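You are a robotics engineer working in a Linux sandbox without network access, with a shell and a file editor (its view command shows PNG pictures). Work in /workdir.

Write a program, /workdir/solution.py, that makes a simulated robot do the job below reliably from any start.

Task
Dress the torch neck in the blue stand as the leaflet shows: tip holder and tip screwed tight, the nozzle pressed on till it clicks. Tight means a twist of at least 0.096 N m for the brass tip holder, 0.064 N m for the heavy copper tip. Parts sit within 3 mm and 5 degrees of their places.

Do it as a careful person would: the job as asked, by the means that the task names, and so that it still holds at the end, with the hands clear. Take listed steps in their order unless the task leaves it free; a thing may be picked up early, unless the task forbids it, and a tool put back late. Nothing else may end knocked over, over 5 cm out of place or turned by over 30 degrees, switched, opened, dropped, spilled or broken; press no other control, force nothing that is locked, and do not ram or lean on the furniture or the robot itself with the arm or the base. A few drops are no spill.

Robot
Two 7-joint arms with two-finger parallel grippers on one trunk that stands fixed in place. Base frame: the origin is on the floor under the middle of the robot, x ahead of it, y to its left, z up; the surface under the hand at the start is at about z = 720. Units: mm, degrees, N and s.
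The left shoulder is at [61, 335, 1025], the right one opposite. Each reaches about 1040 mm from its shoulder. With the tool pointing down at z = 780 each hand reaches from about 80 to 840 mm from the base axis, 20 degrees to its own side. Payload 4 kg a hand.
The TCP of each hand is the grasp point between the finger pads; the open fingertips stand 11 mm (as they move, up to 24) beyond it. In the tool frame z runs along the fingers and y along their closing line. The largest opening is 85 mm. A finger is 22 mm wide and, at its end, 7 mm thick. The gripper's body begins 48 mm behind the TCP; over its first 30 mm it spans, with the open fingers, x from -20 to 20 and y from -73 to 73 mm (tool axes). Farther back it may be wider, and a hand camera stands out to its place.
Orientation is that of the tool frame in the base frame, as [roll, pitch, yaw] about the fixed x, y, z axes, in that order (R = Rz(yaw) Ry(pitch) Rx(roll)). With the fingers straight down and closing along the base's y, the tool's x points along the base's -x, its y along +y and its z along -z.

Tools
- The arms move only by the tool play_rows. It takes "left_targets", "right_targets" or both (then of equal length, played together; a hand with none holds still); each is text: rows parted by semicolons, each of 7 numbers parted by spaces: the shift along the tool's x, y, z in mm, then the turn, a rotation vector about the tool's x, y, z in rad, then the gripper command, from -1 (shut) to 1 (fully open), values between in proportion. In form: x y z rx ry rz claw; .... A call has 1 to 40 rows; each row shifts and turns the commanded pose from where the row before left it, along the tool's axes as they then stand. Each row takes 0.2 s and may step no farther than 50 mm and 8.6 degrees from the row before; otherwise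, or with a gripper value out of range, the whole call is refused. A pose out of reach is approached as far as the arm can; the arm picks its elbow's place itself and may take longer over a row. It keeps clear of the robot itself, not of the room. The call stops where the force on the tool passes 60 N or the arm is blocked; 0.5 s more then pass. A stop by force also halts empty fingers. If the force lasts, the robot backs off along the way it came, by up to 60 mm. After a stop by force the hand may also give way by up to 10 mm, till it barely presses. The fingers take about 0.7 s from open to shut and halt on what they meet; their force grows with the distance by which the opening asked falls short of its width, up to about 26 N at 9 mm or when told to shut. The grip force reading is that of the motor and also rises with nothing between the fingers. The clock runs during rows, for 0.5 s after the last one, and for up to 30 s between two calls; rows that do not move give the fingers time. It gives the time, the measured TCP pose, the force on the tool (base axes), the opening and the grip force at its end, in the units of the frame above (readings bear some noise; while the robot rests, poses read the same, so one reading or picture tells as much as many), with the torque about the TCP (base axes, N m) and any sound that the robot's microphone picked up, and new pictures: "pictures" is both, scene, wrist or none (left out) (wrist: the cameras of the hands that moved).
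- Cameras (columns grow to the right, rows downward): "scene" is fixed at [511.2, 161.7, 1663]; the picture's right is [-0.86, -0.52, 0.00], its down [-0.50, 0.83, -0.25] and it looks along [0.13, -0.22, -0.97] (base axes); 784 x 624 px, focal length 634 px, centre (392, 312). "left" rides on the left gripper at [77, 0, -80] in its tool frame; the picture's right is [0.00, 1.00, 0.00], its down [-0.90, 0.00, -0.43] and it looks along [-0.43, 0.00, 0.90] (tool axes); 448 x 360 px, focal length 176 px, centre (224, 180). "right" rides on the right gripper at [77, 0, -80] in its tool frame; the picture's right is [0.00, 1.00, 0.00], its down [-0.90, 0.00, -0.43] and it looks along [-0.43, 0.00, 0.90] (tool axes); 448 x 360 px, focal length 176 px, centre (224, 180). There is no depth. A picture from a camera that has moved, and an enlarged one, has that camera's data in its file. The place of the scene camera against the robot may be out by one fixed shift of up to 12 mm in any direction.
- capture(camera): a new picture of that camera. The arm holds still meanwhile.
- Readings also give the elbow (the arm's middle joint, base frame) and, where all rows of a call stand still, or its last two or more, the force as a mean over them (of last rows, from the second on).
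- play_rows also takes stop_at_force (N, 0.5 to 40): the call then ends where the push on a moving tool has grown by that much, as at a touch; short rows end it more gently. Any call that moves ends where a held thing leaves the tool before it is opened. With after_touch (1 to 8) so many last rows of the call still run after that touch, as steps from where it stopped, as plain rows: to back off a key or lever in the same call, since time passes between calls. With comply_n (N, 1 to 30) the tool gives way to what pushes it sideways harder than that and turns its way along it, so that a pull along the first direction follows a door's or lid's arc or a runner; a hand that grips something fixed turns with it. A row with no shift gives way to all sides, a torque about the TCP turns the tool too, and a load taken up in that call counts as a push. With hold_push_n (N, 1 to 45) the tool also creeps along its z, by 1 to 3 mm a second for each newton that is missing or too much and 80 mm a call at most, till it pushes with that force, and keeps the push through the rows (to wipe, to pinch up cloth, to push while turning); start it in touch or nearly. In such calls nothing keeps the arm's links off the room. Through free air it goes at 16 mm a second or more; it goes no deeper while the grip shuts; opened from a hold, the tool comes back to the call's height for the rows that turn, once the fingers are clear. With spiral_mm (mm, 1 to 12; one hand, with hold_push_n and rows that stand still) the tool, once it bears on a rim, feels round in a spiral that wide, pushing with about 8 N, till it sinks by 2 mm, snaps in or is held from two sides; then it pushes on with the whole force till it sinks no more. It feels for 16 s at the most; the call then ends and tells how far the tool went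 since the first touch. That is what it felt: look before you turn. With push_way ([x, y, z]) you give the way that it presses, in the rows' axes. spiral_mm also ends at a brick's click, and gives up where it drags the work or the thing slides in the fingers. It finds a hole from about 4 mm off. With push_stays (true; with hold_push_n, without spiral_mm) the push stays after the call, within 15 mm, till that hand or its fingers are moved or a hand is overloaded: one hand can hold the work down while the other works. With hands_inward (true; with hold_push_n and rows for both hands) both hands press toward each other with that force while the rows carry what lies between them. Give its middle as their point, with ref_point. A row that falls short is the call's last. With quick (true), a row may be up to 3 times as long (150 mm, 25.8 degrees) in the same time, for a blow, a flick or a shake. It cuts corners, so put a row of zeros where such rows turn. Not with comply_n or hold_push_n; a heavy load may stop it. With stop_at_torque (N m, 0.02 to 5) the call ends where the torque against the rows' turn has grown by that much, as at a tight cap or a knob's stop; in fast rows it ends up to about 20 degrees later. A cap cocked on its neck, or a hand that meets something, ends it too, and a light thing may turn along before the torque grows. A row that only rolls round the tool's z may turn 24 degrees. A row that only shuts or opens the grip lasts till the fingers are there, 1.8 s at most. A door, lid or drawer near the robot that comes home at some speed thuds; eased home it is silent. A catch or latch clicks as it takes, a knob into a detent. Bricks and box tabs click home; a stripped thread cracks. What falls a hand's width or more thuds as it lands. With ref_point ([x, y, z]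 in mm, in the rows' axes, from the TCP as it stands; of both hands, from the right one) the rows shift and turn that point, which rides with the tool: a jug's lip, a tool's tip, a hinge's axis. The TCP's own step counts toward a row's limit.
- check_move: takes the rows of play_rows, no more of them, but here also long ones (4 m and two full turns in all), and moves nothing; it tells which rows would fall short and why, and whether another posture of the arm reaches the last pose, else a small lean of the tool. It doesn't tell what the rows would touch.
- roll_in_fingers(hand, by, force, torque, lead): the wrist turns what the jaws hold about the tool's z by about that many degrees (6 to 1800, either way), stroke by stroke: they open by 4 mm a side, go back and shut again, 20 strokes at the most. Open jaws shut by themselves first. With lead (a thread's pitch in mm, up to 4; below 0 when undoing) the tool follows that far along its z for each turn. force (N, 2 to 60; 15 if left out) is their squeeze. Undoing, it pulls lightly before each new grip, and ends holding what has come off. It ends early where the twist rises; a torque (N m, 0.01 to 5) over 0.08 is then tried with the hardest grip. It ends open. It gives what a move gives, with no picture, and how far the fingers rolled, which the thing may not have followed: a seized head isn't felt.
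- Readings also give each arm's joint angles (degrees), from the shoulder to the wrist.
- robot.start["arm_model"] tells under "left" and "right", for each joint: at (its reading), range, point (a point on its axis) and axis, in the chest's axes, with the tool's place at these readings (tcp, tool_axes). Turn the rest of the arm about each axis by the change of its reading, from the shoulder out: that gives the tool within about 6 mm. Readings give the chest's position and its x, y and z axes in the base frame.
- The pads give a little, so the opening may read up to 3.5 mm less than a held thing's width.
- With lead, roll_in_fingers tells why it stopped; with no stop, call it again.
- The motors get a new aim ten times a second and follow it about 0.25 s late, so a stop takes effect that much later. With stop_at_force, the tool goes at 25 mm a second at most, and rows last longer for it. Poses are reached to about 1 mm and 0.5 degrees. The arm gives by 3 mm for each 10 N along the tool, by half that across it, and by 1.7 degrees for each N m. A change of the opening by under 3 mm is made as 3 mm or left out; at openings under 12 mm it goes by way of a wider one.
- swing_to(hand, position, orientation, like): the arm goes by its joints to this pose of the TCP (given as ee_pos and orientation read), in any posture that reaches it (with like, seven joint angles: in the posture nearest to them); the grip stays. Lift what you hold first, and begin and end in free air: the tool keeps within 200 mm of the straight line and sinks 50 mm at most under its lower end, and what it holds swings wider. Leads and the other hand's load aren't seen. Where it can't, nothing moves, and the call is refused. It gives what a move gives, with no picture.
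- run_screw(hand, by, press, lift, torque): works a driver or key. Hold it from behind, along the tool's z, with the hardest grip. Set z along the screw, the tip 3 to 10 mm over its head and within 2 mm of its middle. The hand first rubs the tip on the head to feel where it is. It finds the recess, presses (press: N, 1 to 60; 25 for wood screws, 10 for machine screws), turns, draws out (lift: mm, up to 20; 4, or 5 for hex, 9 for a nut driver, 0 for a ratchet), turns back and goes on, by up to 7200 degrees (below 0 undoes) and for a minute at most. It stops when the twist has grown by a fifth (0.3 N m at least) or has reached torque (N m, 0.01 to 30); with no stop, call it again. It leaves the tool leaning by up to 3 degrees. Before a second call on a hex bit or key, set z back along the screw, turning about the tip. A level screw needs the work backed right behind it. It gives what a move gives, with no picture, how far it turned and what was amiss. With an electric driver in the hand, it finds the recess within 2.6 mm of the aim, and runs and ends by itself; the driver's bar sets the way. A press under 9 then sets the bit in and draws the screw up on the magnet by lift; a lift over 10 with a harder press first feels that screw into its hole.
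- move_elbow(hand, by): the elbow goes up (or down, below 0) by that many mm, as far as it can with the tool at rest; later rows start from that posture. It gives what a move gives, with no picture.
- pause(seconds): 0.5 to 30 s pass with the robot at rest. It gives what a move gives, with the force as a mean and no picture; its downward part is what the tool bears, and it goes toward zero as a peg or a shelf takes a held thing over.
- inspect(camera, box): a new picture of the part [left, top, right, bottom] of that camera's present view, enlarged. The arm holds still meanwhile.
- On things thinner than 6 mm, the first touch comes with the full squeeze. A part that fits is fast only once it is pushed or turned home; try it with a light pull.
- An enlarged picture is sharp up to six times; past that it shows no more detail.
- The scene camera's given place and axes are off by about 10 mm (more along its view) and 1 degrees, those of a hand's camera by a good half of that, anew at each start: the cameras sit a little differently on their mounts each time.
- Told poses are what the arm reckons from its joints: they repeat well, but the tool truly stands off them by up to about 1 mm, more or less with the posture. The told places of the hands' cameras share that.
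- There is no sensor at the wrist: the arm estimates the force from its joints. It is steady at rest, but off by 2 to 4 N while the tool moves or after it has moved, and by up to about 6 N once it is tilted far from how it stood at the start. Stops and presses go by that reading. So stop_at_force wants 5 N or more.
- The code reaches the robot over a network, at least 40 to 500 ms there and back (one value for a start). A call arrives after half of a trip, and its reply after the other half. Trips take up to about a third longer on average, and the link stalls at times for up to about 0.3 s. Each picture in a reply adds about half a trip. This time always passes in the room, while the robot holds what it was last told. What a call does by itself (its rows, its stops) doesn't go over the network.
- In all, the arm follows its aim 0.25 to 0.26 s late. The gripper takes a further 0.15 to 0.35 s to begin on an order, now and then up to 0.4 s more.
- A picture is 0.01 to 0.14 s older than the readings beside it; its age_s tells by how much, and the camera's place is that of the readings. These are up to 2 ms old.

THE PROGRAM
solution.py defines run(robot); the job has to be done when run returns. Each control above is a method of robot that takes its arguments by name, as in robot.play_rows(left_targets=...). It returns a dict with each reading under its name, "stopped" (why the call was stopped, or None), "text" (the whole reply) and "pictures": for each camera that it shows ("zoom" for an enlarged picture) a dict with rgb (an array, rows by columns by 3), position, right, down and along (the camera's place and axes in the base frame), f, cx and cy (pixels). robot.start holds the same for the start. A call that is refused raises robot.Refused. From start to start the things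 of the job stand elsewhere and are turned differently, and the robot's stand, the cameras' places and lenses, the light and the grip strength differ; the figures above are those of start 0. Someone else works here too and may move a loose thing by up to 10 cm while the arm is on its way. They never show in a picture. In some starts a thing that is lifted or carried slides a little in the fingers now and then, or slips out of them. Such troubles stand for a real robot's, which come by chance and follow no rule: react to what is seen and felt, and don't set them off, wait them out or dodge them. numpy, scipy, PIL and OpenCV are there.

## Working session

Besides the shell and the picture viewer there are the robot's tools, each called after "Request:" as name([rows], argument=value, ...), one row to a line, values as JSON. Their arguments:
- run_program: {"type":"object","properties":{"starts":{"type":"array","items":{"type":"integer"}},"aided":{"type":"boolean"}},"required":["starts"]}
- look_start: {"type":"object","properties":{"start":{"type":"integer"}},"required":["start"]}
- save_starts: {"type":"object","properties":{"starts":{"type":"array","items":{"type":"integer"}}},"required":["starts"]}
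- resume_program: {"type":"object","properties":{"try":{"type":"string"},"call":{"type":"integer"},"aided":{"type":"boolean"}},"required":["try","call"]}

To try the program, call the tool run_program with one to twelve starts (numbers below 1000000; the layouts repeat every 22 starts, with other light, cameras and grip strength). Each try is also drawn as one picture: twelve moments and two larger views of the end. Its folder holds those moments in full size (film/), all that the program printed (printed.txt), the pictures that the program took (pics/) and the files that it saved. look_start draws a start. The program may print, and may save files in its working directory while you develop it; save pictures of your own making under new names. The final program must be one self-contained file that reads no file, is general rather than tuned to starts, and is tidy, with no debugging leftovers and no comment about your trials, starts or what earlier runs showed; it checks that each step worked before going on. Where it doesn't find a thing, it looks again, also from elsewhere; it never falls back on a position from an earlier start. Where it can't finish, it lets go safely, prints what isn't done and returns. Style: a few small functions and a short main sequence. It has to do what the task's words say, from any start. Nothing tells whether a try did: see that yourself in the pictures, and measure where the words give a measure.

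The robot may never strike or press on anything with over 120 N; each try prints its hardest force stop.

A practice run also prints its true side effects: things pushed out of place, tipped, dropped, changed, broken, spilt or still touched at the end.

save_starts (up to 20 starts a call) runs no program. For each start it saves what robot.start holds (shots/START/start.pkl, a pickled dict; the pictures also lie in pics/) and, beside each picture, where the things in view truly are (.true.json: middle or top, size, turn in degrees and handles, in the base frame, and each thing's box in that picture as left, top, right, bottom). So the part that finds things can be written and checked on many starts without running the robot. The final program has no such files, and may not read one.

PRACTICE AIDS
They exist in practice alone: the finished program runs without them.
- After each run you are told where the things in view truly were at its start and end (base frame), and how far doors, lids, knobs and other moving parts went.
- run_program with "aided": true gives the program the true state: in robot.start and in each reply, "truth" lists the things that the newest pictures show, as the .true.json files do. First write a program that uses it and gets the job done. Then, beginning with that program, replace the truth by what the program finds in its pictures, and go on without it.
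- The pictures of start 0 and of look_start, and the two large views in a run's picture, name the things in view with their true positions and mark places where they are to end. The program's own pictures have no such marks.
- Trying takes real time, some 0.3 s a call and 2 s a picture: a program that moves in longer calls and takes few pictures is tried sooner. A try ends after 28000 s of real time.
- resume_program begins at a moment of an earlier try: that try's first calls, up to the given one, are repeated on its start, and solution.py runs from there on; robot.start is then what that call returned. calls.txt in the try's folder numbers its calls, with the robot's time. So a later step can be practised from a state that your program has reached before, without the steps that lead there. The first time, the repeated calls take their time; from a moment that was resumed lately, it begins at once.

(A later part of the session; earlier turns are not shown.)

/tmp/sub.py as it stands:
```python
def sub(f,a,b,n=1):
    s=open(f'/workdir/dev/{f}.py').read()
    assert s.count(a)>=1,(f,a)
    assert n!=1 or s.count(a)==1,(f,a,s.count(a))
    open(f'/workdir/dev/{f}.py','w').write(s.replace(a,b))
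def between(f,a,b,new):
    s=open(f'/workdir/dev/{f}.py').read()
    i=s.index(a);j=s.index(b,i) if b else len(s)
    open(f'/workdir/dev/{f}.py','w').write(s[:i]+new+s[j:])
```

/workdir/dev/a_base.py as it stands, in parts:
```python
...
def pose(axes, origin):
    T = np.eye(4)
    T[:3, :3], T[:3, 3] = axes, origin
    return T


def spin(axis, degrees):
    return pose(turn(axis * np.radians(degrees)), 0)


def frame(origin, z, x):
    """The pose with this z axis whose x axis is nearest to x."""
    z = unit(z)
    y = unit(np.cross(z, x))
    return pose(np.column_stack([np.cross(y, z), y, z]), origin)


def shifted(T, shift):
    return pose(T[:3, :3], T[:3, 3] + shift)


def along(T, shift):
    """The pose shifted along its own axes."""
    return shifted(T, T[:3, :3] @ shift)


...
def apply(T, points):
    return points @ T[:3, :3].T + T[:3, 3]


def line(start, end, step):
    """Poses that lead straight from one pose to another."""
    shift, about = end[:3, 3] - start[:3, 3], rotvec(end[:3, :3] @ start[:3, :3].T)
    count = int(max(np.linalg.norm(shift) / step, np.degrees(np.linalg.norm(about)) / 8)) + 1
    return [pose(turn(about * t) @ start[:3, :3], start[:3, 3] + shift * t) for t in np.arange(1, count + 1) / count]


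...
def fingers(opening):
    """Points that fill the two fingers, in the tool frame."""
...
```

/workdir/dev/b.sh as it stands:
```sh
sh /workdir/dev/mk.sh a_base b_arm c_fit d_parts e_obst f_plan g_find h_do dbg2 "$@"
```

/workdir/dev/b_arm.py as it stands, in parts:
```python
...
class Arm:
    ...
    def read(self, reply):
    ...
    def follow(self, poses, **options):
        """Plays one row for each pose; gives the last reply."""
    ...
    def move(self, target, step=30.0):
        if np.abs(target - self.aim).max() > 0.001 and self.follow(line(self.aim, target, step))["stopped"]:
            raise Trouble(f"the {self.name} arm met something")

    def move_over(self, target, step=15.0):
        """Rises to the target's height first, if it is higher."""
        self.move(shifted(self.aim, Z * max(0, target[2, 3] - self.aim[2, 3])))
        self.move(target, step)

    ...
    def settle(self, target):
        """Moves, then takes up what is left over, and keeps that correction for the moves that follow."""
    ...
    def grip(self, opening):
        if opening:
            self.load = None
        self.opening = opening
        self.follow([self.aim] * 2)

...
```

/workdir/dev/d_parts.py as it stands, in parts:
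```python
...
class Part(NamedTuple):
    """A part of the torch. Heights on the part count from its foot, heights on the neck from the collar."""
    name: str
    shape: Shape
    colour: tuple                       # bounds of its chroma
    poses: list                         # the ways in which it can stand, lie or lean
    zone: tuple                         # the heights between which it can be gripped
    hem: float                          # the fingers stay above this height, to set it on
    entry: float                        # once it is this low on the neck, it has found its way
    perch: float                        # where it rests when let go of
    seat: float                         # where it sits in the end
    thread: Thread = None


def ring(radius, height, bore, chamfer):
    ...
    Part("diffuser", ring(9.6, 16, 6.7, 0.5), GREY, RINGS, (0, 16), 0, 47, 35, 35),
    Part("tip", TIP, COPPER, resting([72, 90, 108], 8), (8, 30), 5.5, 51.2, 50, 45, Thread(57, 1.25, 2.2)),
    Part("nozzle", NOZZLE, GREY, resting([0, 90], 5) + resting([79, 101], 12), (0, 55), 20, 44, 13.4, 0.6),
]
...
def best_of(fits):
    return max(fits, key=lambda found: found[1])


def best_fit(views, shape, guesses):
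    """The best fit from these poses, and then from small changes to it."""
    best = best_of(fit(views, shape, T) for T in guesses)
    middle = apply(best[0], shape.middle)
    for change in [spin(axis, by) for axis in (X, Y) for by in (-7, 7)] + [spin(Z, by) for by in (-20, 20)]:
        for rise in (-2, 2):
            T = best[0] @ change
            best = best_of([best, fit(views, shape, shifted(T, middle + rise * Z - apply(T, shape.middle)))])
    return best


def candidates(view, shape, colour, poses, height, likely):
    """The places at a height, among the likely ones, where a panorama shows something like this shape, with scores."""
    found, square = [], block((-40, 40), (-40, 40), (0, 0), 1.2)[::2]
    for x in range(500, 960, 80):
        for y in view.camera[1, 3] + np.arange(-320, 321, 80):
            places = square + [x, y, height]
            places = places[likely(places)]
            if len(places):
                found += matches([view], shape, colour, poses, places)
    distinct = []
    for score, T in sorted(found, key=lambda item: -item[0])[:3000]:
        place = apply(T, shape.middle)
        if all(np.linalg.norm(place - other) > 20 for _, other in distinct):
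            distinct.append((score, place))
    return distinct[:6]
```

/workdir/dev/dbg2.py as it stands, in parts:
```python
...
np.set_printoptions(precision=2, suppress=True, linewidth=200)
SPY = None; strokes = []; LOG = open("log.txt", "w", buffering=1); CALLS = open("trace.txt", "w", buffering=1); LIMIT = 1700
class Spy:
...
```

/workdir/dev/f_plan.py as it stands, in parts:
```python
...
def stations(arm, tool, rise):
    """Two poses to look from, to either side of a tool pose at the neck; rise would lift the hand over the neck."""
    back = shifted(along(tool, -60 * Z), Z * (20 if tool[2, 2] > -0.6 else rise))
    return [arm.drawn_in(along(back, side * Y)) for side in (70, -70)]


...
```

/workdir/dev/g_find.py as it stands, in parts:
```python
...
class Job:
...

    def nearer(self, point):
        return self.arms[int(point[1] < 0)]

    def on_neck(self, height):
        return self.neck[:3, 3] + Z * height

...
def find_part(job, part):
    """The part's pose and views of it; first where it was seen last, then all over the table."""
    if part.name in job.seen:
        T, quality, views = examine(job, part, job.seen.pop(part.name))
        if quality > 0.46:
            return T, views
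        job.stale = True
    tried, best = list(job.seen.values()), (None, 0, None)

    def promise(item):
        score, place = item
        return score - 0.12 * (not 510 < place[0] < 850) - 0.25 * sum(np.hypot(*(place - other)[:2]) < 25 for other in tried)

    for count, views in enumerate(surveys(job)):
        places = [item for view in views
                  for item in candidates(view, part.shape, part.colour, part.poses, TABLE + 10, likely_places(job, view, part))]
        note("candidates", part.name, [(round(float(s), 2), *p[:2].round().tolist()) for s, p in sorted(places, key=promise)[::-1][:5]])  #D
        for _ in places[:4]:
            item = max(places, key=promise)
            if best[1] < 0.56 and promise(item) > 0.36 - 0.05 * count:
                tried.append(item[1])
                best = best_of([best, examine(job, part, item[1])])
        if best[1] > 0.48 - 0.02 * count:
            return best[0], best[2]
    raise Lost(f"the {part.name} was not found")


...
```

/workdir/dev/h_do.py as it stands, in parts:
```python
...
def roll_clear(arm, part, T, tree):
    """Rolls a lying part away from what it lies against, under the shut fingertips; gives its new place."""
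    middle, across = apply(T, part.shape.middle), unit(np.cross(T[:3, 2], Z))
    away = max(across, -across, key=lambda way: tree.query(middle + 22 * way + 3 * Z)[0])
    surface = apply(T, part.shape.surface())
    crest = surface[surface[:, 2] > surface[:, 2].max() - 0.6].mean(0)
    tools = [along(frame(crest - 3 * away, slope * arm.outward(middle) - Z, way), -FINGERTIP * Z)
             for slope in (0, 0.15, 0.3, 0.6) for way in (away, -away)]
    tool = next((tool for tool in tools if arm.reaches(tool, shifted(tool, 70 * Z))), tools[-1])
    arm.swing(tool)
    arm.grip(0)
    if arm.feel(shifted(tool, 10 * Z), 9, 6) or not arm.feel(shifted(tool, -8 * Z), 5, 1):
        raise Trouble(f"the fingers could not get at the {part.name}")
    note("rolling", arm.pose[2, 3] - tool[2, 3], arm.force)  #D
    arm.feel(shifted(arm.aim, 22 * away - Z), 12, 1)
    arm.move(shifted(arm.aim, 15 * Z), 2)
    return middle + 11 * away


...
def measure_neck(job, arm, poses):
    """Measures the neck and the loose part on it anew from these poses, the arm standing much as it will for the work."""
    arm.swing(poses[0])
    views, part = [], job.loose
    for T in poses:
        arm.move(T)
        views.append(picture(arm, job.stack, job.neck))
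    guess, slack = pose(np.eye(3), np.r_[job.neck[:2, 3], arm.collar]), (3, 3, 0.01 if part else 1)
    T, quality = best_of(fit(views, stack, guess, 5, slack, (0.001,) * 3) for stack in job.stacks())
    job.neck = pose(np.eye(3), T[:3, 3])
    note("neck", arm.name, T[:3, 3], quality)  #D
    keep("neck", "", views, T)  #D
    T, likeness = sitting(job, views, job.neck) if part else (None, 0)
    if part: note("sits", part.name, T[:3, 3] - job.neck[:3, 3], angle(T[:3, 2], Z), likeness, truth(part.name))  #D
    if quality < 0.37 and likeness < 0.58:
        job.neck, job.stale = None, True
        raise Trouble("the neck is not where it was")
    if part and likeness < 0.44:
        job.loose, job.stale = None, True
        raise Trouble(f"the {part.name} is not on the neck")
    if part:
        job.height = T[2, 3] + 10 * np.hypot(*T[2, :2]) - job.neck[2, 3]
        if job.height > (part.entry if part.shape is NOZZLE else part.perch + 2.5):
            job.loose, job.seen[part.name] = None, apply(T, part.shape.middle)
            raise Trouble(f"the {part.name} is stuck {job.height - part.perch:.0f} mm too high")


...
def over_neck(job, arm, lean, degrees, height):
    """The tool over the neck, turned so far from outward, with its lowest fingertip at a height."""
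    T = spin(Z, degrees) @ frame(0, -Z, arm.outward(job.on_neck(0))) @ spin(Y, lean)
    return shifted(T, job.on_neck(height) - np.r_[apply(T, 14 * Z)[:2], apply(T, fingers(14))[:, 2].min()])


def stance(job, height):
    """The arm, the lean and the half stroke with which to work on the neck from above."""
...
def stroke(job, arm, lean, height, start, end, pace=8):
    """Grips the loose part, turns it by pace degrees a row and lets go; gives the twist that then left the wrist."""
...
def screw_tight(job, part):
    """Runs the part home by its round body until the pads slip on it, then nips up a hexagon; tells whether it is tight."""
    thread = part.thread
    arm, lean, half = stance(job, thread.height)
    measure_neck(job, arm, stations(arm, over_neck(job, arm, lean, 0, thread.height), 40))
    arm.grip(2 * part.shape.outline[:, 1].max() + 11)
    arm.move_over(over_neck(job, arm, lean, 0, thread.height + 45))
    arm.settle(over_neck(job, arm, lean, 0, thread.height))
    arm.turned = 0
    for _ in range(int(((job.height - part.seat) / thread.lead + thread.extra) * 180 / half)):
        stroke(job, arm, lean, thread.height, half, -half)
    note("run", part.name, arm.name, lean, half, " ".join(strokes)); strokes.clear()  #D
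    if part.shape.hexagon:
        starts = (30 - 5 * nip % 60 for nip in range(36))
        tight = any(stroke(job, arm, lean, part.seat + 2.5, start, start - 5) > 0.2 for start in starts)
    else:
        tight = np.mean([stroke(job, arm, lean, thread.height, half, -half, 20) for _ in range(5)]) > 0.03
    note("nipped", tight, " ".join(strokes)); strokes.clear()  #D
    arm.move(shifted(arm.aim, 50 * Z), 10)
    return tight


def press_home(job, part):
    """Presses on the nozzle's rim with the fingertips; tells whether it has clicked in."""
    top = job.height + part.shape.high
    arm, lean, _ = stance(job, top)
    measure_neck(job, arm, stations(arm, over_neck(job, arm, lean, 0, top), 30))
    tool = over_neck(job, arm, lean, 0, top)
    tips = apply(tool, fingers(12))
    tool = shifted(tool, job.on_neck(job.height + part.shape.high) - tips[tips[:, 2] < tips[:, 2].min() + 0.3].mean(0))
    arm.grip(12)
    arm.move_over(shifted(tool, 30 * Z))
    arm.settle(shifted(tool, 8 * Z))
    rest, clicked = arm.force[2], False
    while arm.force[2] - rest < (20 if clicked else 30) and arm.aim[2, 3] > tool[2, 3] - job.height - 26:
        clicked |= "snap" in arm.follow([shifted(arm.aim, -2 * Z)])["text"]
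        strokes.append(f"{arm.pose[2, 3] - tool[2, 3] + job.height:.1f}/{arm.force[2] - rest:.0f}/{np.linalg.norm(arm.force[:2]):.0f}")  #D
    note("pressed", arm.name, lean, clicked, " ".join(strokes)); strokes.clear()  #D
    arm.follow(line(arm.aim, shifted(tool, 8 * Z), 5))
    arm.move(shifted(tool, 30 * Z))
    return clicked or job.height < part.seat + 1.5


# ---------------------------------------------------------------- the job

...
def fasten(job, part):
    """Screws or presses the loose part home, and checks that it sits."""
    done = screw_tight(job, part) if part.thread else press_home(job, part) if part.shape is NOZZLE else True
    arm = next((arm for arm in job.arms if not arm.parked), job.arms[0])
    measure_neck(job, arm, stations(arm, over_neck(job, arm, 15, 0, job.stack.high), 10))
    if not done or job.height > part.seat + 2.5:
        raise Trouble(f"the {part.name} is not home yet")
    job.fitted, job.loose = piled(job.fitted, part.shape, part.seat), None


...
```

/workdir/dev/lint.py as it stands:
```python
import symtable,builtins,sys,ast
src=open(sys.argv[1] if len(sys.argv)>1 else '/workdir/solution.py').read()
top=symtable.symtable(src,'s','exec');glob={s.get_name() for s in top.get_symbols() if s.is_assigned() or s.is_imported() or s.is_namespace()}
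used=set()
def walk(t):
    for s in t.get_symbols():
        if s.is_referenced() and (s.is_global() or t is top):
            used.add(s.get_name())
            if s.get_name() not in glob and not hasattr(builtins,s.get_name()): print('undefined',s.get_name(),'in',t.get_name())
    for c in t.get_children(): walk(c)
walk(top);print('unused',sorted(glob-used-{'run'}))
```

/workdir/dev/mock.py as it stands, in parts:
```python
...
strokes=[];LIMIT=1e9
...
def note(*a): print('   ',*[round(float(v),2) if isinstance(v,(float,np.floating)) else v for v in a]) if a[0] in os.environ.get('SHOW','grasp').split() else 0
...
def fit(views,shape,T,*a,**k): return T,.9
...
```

View /workdir/runs/030_start11/film.png

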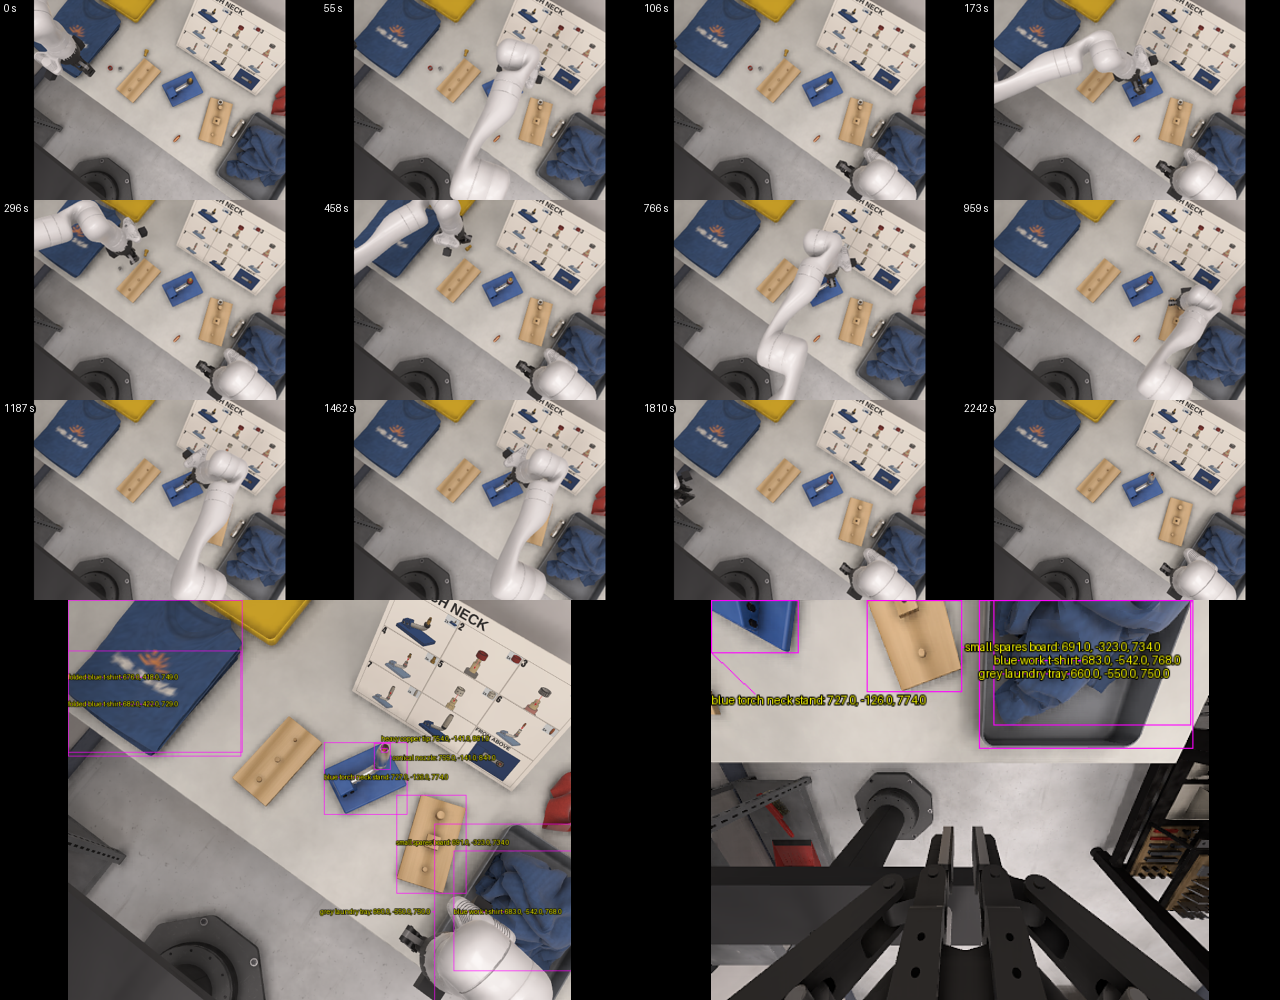

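```bash
cd /workdir; for r in 010 013 016 018 020 023 024 027 028; do echo "=== $r"; ls runs/${r}_start0 | head -8 | tr '\n' ' '; echo; grep -c roll_in runs/${r}_start0/calls.txt; tail -n 12 runs/${r}_start0/printed.txt | cut -c1-260; done
```

```text
=== 010
calls.txt film film.png pics printed.txt solution.py 
3
roll right p [639.4 -53.9 863.1] aimerr [-0.5 -0.2 -0.4] q [ 24.  55.  -4.  53.   3.  73. -27.] F [ 1.9 -0.7  0.1] w 20.0 None
fingers rolled: 360.0 | strokes: 4 [-0.05, 0.23, -0.05] 154.7 [ 1. -0. -0.]
  truth brass tip holder [639.0, -53.0, 840.0] 0 141.0
  truth blue torch neck stand [615.0, -71.0, 774.0] 0 36.0
roll right p [641.  -53.9 860.4] aimerr [ 1.1 -0.2 -3.1] q [  37.   56.   30.   55.  -26.   74. -162.] F [ 1.2 -0.6  0.4] w 20.0 None
fingers rolled: 870.0 | strokes: 6 [0.1, 0.08, -0.06] 215.8 [-0.87 -0.5  -0.01]
  truth brass tip holder [639.0, -53.0, 836.0] 0 -8.0
  truth blue torch neck stand [615.0, -71.0, 774.0] 0 36.0
roll right p [640.1 -54.2 859.7] aimerr [ 0.2 -0.5 -3.8] q [ 24.  55.  -4.  54.   4.  71. -10.] F [ 2.6 -0.6  0.8] w 20.7 the twist at the wrist rose to the torque asked for
fingers rolled: 192.0 | strokes: 4 | stopped: the twist at the wrist rose to the torque asked for [0.03, 0.32, -0.01] 253.1 [0.95 0.31 0.01]
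  truth brass tip holder [639.0, -53.0, 835.0] 0 156.0
  truth blue torch neck stand [615.0, -71.0, 774.0] 0 36.0
=== 013
calls.txt film film.png pics printed.txt solution.py 
3
True 0.1 (np.float64(-3.5), 0.0, 'stopped in row 3 (ri', [1.6, -0.5, 0.9], 12.9)
True 0.14 (np.float64(-1.2), 0.01, 'stopped in row 2 (ri', [1.8, -1.7, 0.3], 12.9)
True 0.2 (np.float64(-6.2), 0.09, 'stopped in row 3 (ri', [1.1, -1.5, 0.2], 12.9)
True 0.26 (np.float64(-39.9), 0.08, 'None', [1.7, -2.0, 0.2], 12.9)
[([615.0, -71.0, 774.0], 36.0), ([639.0, -53.0, 835.0], 149.0)]
17.2 [([615.0, -71.0, 774.0], 36.0), ([639.0, -53.0, 835.0], 149.0)]
0.2 (np.float64(-13.4), -0.1, 'stopped in row 8 (ri', [1.4, -0.7, 0.2], 17.2) None the amount asked; the commanded pose is now the measured one [([615.0, -71.0, 774.0], 36.0), ([639.0, -53.0, 835.0], 140.0)]
0.25 (np.float64(-0.4), -0.11, 'stopped in row 2 (ri', [2.7, -1.2, 0.2], 17.2) None the amount asked; the commanded pose is now the measured one [([615.0, -71.0, 774.0], 36.0), ([639.0, -53.0, 835.0], 140.0)]
0.3 (np.float64(-0.3), 0.03, 'stopped in row 2 (ri', [1.9, -0.9, -0.1], 17.2) None the amount asked; the commanded pose is now the measured one [([615.0, -71.0, 774.0], 36.0), ([639.0, -53.0, 835.0], 140.0)]
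0.4 (np.float64(-15.8), 0.2, 'None', [1.5, -1.1, -0.8], 19.1) None  [([615.0, -71.0, 774.0], 36.0), ([639.0, -53.0, 835.0], 140.0)]
0.5 (np.float64(-16.2), -0.05, 'None', [2.4, -1.7, 0.9], 19.6) None  [([615.0, -71.0, 774.0], 36.0), ([639.0, -53.0, 835.0], 140.0)]
0.7 (np.float64(-16.4), -0.18, 'None', [2.0, -0.2, 0.3], 18.4) None  [([615.0, -71.0, 774.0], 36.0), ([639.0, -53.0, 835.0], 140.0)]
=== 016
calls.txt film film.png pics printed.txt solution.py 
3
[([639.0, -56.0, 862.0], 0, 162.0)]
diff 18.59999999999991 [ 2.5 -1.9  1.7] stopped in row 7 (right hand): the force on the tool changed by as much as was asked; the commanded pose now lies on the row's line, as far along as the tool got
[([640.0, -55.0, 859.0], 0, 162.0)]
[([781.0, -180.0, 728.0], 0, 18.0)]
grip right p [ 519.4 -344.5  744.9] aimerr [-0.5  0.1 -0.4] q [ -4.  45.  -2. 104.   3.  31. -25.] F [ 4.5 -1.8  2.5] w 12.0 None
[[ 1.000e+00 -1.000e-02  2.000e-02]
 [-1.897e+01  6.200e-01  1.959e+01]] 0.6589725535728214
over right p [625.2 -65.7 871.4] aimerr [ 0.1 -0.7  0.6] q [-18.  80. -38. 121.  40. -76.  39.] F [-1.5 -2.  -0.3] w 11.5 None
[([639.0, -53.0, 871.0], 1, -132.0)]
1.8 [-1.6 -1.3 -0.7] ;0.6 [-0.8 -0.3 -1.7] ;0.7 [-0.9 -0.3 -1.6] ;-1.1 [ 0.3 -2.4  1. ] ;-2.4 [ 2.4 -3.4 -0.7] ;-2.4 [ 1.5 -3.9  1.3] ;-2.4 [ 1.3 -4.2  2.7] ;-2.4 [ 1.  -4.3  4. ] ;[([639.0, -53.0, 866.0], 0, -131.0)]
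above right p [639.8 -54.8 946.8] aimerr [-0.2 -0.4  0.1] q [ 22.  52.  -8.  44.   7.  85. -28.] F [ 3.  -1.8  1.7] w 23.7 None
51
=== 018
calls.txt film film.png pics printed.txt solution.py 
3
    
9 11.5 turned 137.0 dz -0.3 [ 1.9 -0.7 -0.1] [ 2.1 -1.  -0.9] [0.07, 0.42, -0.09] 26.2 stopped in row 21 (right hand): the torque grew by the amount asked; the commanded pose is now the m
    [([639.0, -53.0, 863.0], 0, -36.0)]
10 12.0 turned 23.0 dz 0.0 [ 3.9 -1.4  0.1] [ 3.1  0.1 -0.2] [-0.08, 0.31, -0.06] 25.5 stopped in row 5 (right hand): the torque grew by the amount asked; the commanded pose is now the me
    
11 12.0 turned 50.0 dz -0.1 [ 3.6 -2.6  1.2] [ 4.2 -1.7  1.5] [0.22, 0.58, -0.07] 25.8 stopped in row 8 (right hand): the torque grew by the amount asked; the commanded pose is now the me
    [([639.0, -53.0, 863.0], 0, -117.0)]
12 12.0 turned 12.0 dz 0.0 [ 2.1  1.3 -0.4] [3.4 0.2 0.9] [0.11, 0.49, 0.04] 25.7 stopped in row 3 (right hand): the torque grew by the amount asked; the commanded pose is now the me
    
13 11.5 turned 21.0 dz 0.0 [ 1.8 -2.6 -0.2] [ 4.  -2.7  2.2] [0.26, 0.45, -0.05] 25.5 stopped in row 5 (right hand): the torque grew by the amount asked; the commanded pose is now the me
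    [([639.0, -53.0, 862.0], 0, -152.0)]
93
=== 020
calls.txt film film.png pics printed.txt solution.py 
3
 [ 0.0000e+00  0.0000e+00  0.0000e+00  1.0000e+00]] 0.29747045583947745
grip right p [ 667.3 -235.6  759.3] aimerr [-0.2 -0.3 -0.4] q [  6.  58.  -6.  66.   6.  56. 137.] F [ 1.9 -3.2 -0.4] w 26.9 None
stopped in row 4 (right hand): the held thing left the tool; the commanded pose is now the measured one
[[ 1.000e+00 -0.000e+00 -2.000e-02]
 [-4.265e+01 -1.000e-02  1.214e+01]] 0.10464439414994257
over right p [631.5 -59.7 927.2] aimerr [-0.6  0.4 -0.7] q [-10.  68. -37. 126.  22. -82.  34.] F [-1.5 -0.6 -2.6] w 0.0 None
[([682.0, -248.0, 745.0], 89)]
51.8 [ 1.  -2.   0.5] stopped in row 15 (right hand): the force on the tool changed by as much as was asked; the commanded pose now lies on the row's line, as far along as the tool got [([682.0, -248.0, 745.0], 89)]
51.7 [ 1.  -1.9  2.2]  None;51.6 [ 0.3 -2.5  5.1]  None;51.5 [-0.1 -2.8  6.7]  None;51.4 [-0.8 -3.3  9.5]  None;51.4 [-1.1 -3.6 11. ]  None;51.3 [-1.9 -4.1 13.9]  None;51.3 [-2.1 -4.3 15.3]  None;51.1 [-3.1 -4.9 17.9]  None;51.1 [-3.4 -5.1 19.2]  None;51.1 [-2
[([682.0, -248.0, 745.0], 89)]
[([682.0, -248.0, 745.0], 89)]
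52
=== 023
calls.txt film film.png pics printed.txt solution.py 
3
grip right p [ 668.4 -237.7  756.3] aimerr [ 0.2 -0.5  0.1] q [  6.  59.  -4.  66.   4.  56. -49.] F [ 2.8 -2.   1.7] w 26.9 None
Traceback (most recent call last):
  File "solution.py", line 631, in run
    R.swing(shifted(G,Z*150));R.grip(42);R.move(G@pose(np.eye(3),-Z*40));R.settle(G);R.grip(0);st('grip',R);R.move(shifted(G,Z*200));st('up',R)
                                                                                                            ~~~~~~^^^^^^^^^^^^^^^^^^
  File "solution.py", line 204, in move
    raise Trouble(f"the {self.name} arm met something")
<run_path>.Trouble: the right arm met something
=== 024
calls.txt film film.png pics printed.txt solution.py 
3
[924. 177. 734.]
Traceback (most recent call last):
  File "solution.py", line 622, in run
    R.swing(frame(c+[-30,0,150],-Z,X))
    ~~~~~~~^^^^^^^^^^^^^^^^^^^^^^^^^^^
  File "solution.py", line 249, in swing
    raise Trouble(f"the {self.name} arm can't reach {target[:3, 3].round()}")
<run_path>.Trouble: the right arm can't reach [894. 177. 884.]
=== 027
calls.txt film film.png pics printed.txt solution.py 
3
round 12.9 25.8 before [0.01] held [0.05, -0.03, -0.02, -0.03] open [-0.04, -0.04, -0.04, -0.03] 0.03 
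round 12.9 25.7 before [-0.16] held [-0.06, -0.06, -0.06, -0.06] open [-0.07, -0.06, -0.07, -0.06] 0.005 [152.0]
round 12.9 25.9 before [-0.12] held [-0.12, -0.18, -0.16, -0.17] open [-0.17, -0.18, -0.17, -0.18] 0.017 
round 12.9 25.7 before [-0.04] held [-0.06, -0.09, -0.07, -0.09] open [-0.13, -0.12, -0.11, -0.13] 0.045 
hex 6 18.9 18.4 before [-0.21] held [-0.18, -0.21, -0.22, -0.21] open [-0.1, -0.09, -0.09, -0.09] -0.112 
hex 12 18.9 17.2 before [-0.18] held [-0.06, -0.06, -0.05, -0.02] open [-0.06, -0.07, -0.06, -0.07] 0.018 
hex 18 18.9 16.8 before [-0.07] held [0.01, 0.0, -0.01, -0.01] open [-0.09, -0.08, -0.08, -0.08] 0.08 
hex 24 19.1 16.8 before [-0.14] held [0.08, 0.0, -0.01, 0.02] open [-0.1, -0.1, -0.1, -0.09] 0.12 
hex 32 19.6 17.7 before [-0.09] held [0.32, 0.22, 0.26, 0.25] open [-0.03, -0.03, -0.03, -0.01] 0.288 
hex 40 19.6 18.9 before [-0.1] held [0.26, 0.18, 0.18, 0.2] open [-0.03, -0.03, -0.03, -0.04] 0.238 
hex 52 19.6 19.6 before [0.0] held [0.09, 0.02, 0.01, 0.02] open [-0.06, -0.06, -0.07, -0.05] 0.095 
[140.0]
=== 028
calls.txt film film.png pics printed.txt solution.py 
3
round 16 0.04 148.0
round 24 0.01 
round 24 0.04 
round 24 0.03 148.0
hex 3 17.2 16.8 0.11 0.1 146.0
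hex 6 17.2 16.8 0.15 0.11 143.0
hex 8 17.7 16.8 0.15 0.11 141.0
hex 10 17.9 17.2 0.29 0.21 140.0
hex 12 17.9 17.2 0.36 0.33 140.0
hex 14 17.9 17.7 0.38 0.36 140.0
hex 17 17.9 17.9 0.28 0.3 140.0
hex 20 17.9 18.4 0.28 0.21 140.0
```

```bash
cd /workdir; for p in insulator spring holder diffuser tip nozzle; do echo "$p hover: $(cat runs/029*/log.txt runs/030*/log.txt | awk -v p=$p '$3=="hover"&&$4==p{print $5}' | sort -n | head -6 | tr '\n' ' ') sits: $(cat runs/029*/log.txt runs/030*/log.txt | grep "sits $p" | sed 's/.*\] [0-9.]* \([0-9.]*\) (.*/\1/' | sort -n | head -6 | tr '\n' ' ') inhand: $(cat runs/030*/log.txt | grep "in hand $p" | sed 's/.*in hand [a-z]* \[\([0-9.]*\).*/\1/' | sort -n | head -6 | tr '\n' ' ')"; done; cat runs/030*/log.txt | grep -E "sits (tip|holder|nozzle)" | sed 's/.*sits//' | tr -s ' ' | grep -E "861|835|84[01]\.0\], [0-9]\)" | grep -v "holder.*841" | sort | cut -c1-90; cat /tmp/sub.py
```

```text
insulator hover: 0.88 0.9 0.9 0.9 0.91 0.91  sits: 0.61 0.62 0.63 0.64 0.64 0.64  inhand: 0.82 0.84 0.85 0.89 0.91 0.91 
spring hover: 0.65 0.73 0.74 0.77 0.78 0.78  sits: 0.65 0.65 0.65 0.68 0.68 0.7  inhand: 0.88 0.93 0.93 0.94 0.95 0.96 
holder hover: 0.75 0.75 0.75 0.75 0.79 0.8  sits: 0.61 0.65 0.7 0.71 0.71 0.72  inhand: 0.6 0.63 0.72 0.76 0.76 0.76 
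diffuser hover: 0.65 0.67 0.68 0.69 0.71 0.72  sits: 0.66 0.67 0.67 0.69 0.69 0.69  inhand: 0.62 0.64 0.69 0.7 0.72 0.74 
tip hover: 0.54 0.68 0.79 0.79 0.82 0.82  sits: 0.34 0.36 0.36 0.37 0.38 0.52  inhand: 0.58 0.61 0.62 0.64 0.66 0.66 
nozzle hover: 0.4 0.55 0.58 0.6 0.61 0.62  sits: 0.39 0.47 0.59 0.65 0.68 0.68  inhand: 0.49 0.7 0.71 0.72 0.73 0.76 
 holder [ 0. -0.03 23.1 ] 0.34 0.78 ([633.0, 39.0, 835.0], 0)
 holder [ 0.02 0.03 22.75] 0.12 0.77 ([651.0, -5.0, 835.0], 0)
 holder [ 0.06 -0.04 22.53] 0.28 0.8 ([701.0, -43.0, 835.0], 0)
 holder [-0.01 -0.02 22.36] 0.17 0.84 ([639.0, -53.0, 835.0], 0)
 holder [-0.03 0.05 22.25] 0.1 0.85 ([645.0, -131.0, 835.0], 0)
 holder [-0.08 0.05 22.73] 0.2 0.76 ([738.0, 143.0, 835.0], 0)
 holder [-0.13 0.03 22.37] 0.44 0.78 ([754.0, -141.0, 835.0], 0)
 holder [-0.15 -0.13 22.64] 0.23 0.74 ([730.0, 29.0, 835.0], 0)
 holder [-0.16 0.03 21.81] 0.06 0.79 ([639.0, -11.0, 835.0], 0)
 holder [-0.26 -0.13 22.29] 0.44 0.72 ([706.0, 53.0, 835.0], 0)
 nozzle [ 0.15 -0.1 0.64] 0.19 0.75 ([738.0, 143.0, 840.0], 0)
 nozzle [-0.87 -1.01 1.52] 2.7 0.7 ([755.0, -141.0, 841.0], 3)
 nozzle [-1.01 0. 1.94] 0.78 0.74 ([701.0, -43.0, 840.0], 1)
 nozzle [-1.07 0.16 1.74] 1.03 0.77 ([730.0, 29.0, 840.0], 1)
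 nozzle [-1.36 0.3 1.88] 1.16 0.7 ([706.0, 52.0, 840.0], 1)
 nozzle [0.11 0.77 2.05] 2.46 0.76 ([646.0, -132.0, 841.0], 3)
 nozzle [0.17 0.16 1.59] 0.02 0.69 ([638.0, -11.0, 840.0], 0)
 nozzle [0.29 0.08 1.62] 0.11 0.68 ([651.0, -5.0, 840.0], 0)
 nozzle [0.46 0.05 0.68] 0.47 0.81 ([640.0, -54.0, 840.0], 1)
 tip [ 0.19 -0.34 45.22] 0.67 0.69 ([633.0, 39.0, 861.0], 0)
 tip [ 0.19 0.41 44.7 ] 0.71 0.57 ([651.0, -5.0, 861.0], 0)
 tip [ 0.22 -0.27 45.02] 0.71 0.69 ([633.0, 39.0, 861.0], 0)
 tip [ 0.29 -0.29 44.98] 0.82 0.72 ([633.0, 39.0, 861.0], 0)
 tip [ 0.36 -0.27 46.11] 0.79 0.57 ([706.0, 53.0, 861.0], 0)
 tip [ 0.38 -0.11 45.33] 1.09 0.6 ([738.0, 143.0, 861.0], 0)
 tip [ 0.38 0.27 45.05] 1.18 0.76 ([640.0, -53.0, 861.0], 0)
 tip [ 0.39 -0.35 44.94] 0.96 0.72 ([633.0, 39.0, 861.0], 0)
 tip [ 0.43 -0.03 45.12] 1.38 0.75 ([738.0, 143.0, 861.0], 0)
 tip [ 0.43 0.18 45.01] 1.13 0.76 ([633.0, 39.0, 861.0], 0)
 tip [ 0.45 0.14 45.04] 1.09 0.74 ([633.0, 39.0, 861.0], 0)
 tip [ 0.5 -0.03 45.3 ] 0.85 0.74 ([633.0, 39.0, 861.0], 0)
 tip [ 0.51 -0.11 45.16] 1.57 0.63 ([738.0, 143.0, 861.0], 0)
 tip [ 0.51 -0.53 43.81] 1.4 0.72 ([633.0, 39.0, 861.0], 0)
 tip [ 0.51 -0.78 44.62] 1.49 0.72 ([633.0, 39.0, 861.0], 0)
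 tip [ 0.56 0.23 44.89] 1.18 0.67 ([754.0, -141.0, 861.0], 0)
 tip [ 0.61 0.15 45.53] 1.06 0.65 ([754.0, -141.0, 861.0], 0)
 tip [ 0.63 -0.14 45.51] 0.96 0.75 ([701.0, -43.0, 861.0], 0)
 tip [ 0.72 -0.29 43.65] 1.29 0.68 ([639.0, -11.0, 861.0], 0)
 tip [ 0.81 -0.25 43.42] 1.65 0.68 ([730.0, 29.0, 861.0], 0)
 tip [ 0.87 -0.1 43.37] 1.53 0.62 ([754.0, -141.0, 861.0], 0)
 tip [-0.45 -0.11 44.65] 1.01 0.74 ([645.0, -131.0, 861.0], 0)
def sub(f,a,b,n=1):
    s=open(f'/workdir/dev/{f}.py').read()
    assert s.count(a)>=1,(f,a)
    assert n!=1 or s.count(a)==1,(f,a,s.count(a))
    open(f'/workdir/dev/{f}.py','w').write(s.replace(a,b))
def between(f,a,b,new):
    s=open(f'/workdir/dev/{f}.py').read()
    i=s.index(a);j=s.index(b,i) if b else len(s)
    open(f'/workdir/dev/{f}.py','w').write(s[:i]+new+s[j:])
```

```bash
cd /workdir; mkdir -p dev/old30; cp dev/[a-h]_*.py dev/dbg2.py dev/old30/; cat > /tmp/ed.py <<'E'
exec(open('/tmp/sub.py').read())
between('d_parts','def best_fit','def candidates','''def best_fit(views, shape, guesses):
    """The best fit from these poses, and then from small changes to it."""
    best, tilt = best_of(fit(views, shape, T) for T in guesses), min(7, 250 / shape.high)
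    for _ in range(2):
        for axis, by in (X, tilt), (X, -tilt), (Y, tilt), (Y, -tilt), (Z, 20), (Z, -20):
            moved = shifted(best[0], 2.5 * np.sign(by) * axis)
            turned = along(along(best[0], shape.middle) @ spin(axis, by), -shape.middle)
            best = best_of([best, fit(views, shape, moved), fit(views, shape, turned)])
    return best


''')
sub('d_parts','''    thread: Thread = None
''','''    thread: Thread = None
    plain: float = 0.56                 # the share of its edges that pictures must show to leave no doubt of it
''')
sub('d_parts','5.5, 51.2, 50','5.5, 50.9, 50')
sub('d_parts','20, 44, 13.4, 0.6)','20, 44, 13.4, 0.6, None, 0.47)')
sub('g_find','if quality > 0.46:','if quality > part.plain - 0.1:')
sub('g_find','best[1] < 0.56 and','best[1] < part.plain and')
sub('g_find','best[1] > 0.48 - 0.02 * count','best[1] > part.plain - 0.08 - 0.02 * count')
sub('h_do','''    job.neck = pose(np.eye(3), T[:3, 3])
    note("neck", arm.name''','''    job.neck = pose(np.eye(3), np.r_[T[:2, 3], arm.collar])
    note("neck", arm.name''')
sub('h_do','frame(crest - 3 * away,','frame(crest,')
sub('h_do','22 * away - Z), 12, 1)','20 * away - Z), 12, 1)')
sub('h_do','middle + 11 * away','middle + 8 * away')
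between('h_do','    if part.shape.hexagon:\n        starts','    note("nipped"','''    if part.shape.hexagon:
        starts = (30 - 5 * nip % 60 for nip in range(36))
        tight = any(all(stroke(job, arm, lean, part.seat + 2.5, start, start - 5) > 0.2 for _ in range(2)) for start in starts)
    else:
        tight = any(np.mean([stroke(job, arm, lean, thread.height, half, -half, 20) for _ in range(3)]) > 0.03 for _ in range(7))
''')
between('h_do','def press_home','# ---------------------------------------------------------------- the job','''def press(arm, tool, force):
    """Presses down from a pose until a click is heard or the force is reached, and lifts off; tells whether it clicked."""
    arm.settle(shifted(tool, 8 * Z))
    rest, clicked = arm.force[2], False
    while not clicked and arm.force[2] - rest < force and arm.aim[2, 3] > tool[2, 3] - 45:
        clicked = "snap" in arm.follow([shifted(arm.aim, -2 * Z)])["text"]
        strokes.append(f"{arm.pose[2, 3] - tool[2, 3]:.1f}/{arm.force[2] - rest:.0f}/{np.linalg.norm(arm.force[:2]):.0f}")  #D
    note("pressed", arm.name, force, clicked, " ".join(strokes)); strokes.clear()  #D
    arm.follow(line(arm.aim, shifted(tool, 8 * Z), 5))
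    return clicked


def press_home(job, part):
    """Presses on the nozzle's rim with the fingertips, lifting off between tries so that it can right itself."""
    top = job.height + part.shape.high
    arm, lean, _ = stance(job, top)
    tool = over_neck(job, arm, lean, 0, top)
    measure_neck(job, arm, stations(arm, tool, 30))
    tips = apply(tool, fingers(12))
    tool = shifted(tool, job.on_neck(job.height + part.shape.high) - tips[tips[:, 2] < tips[:, 2].min() + 0.3].mean(0))
    arm.grip(12)
    arm.move_over(shifted(tool, 30 * Z))
    clicked = job.is_home() or any(press(arm, tool, force) for force in (8, 18, 22, 28))
    arm.move(shifted(tool, 30 * Z))
    return clicked


''')
sub('h_do','if not done or job.height > part.seat + 2.5:','if not (done and job.is_home()):')
sub('g_find','''    def nearer(self, point):''','''    def is_home(self):
        """Whether the loose part sits as low as it should in the end."""
        return self.height - self.loose.seat < max(2.5, (self.loose.perch - self.loose.seat) / 3)

    def nearer(self, point):''')
sub('dbg2','LIMIT = 1700','LIMIT = 2200')
E
python3 /tmp/ed.py; sh dev/b.sh; python3 dev/lint.py; timeout 300 python3 dev/mock.py 2 11 2>&1 | tail -30 | cut -c1-200
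```

```text
unused []
start 2 [706.29  51.94 798.56]
   insulator
    grasp [('left', 1.03, True, 6, 6)]
   spring
    grasp [('left', 2.78, True, 20, 20)]
   holder
    grasp [('left', 1.38, True, 6, 90)]
   diffuser
    grasp [('right', 2.04, True, 20, 20)]
   tip
    grasp [('right', 0.43, True, 1, 90)]
   nozzle
    grasp [('right', 0.62, True, 0, 90)]
calls 393 time 830
start 11 [ 753.93 -140.03  797.31]
   insulator
    grasp [('left', 1.5, True, 30, 30)]
   spring
    grasp [('left', 1.81, True, 45, 45)]
   holder
    grasp [('left', 0.92, True, 6, 90)]
   diffuser
    grasp [('right', 0.93, True, 13, 12)]
   tip
    grasp [('right', 1.49, True, 8, 84)]
   nozzle
    grasp [('right', 30.78, False, 21, 96)]
Trying again with the nozzle: the fingers could not get at the nozzle
    grasp [('right', 0.37, True, 0, 84)]
calls 398 time 842
```

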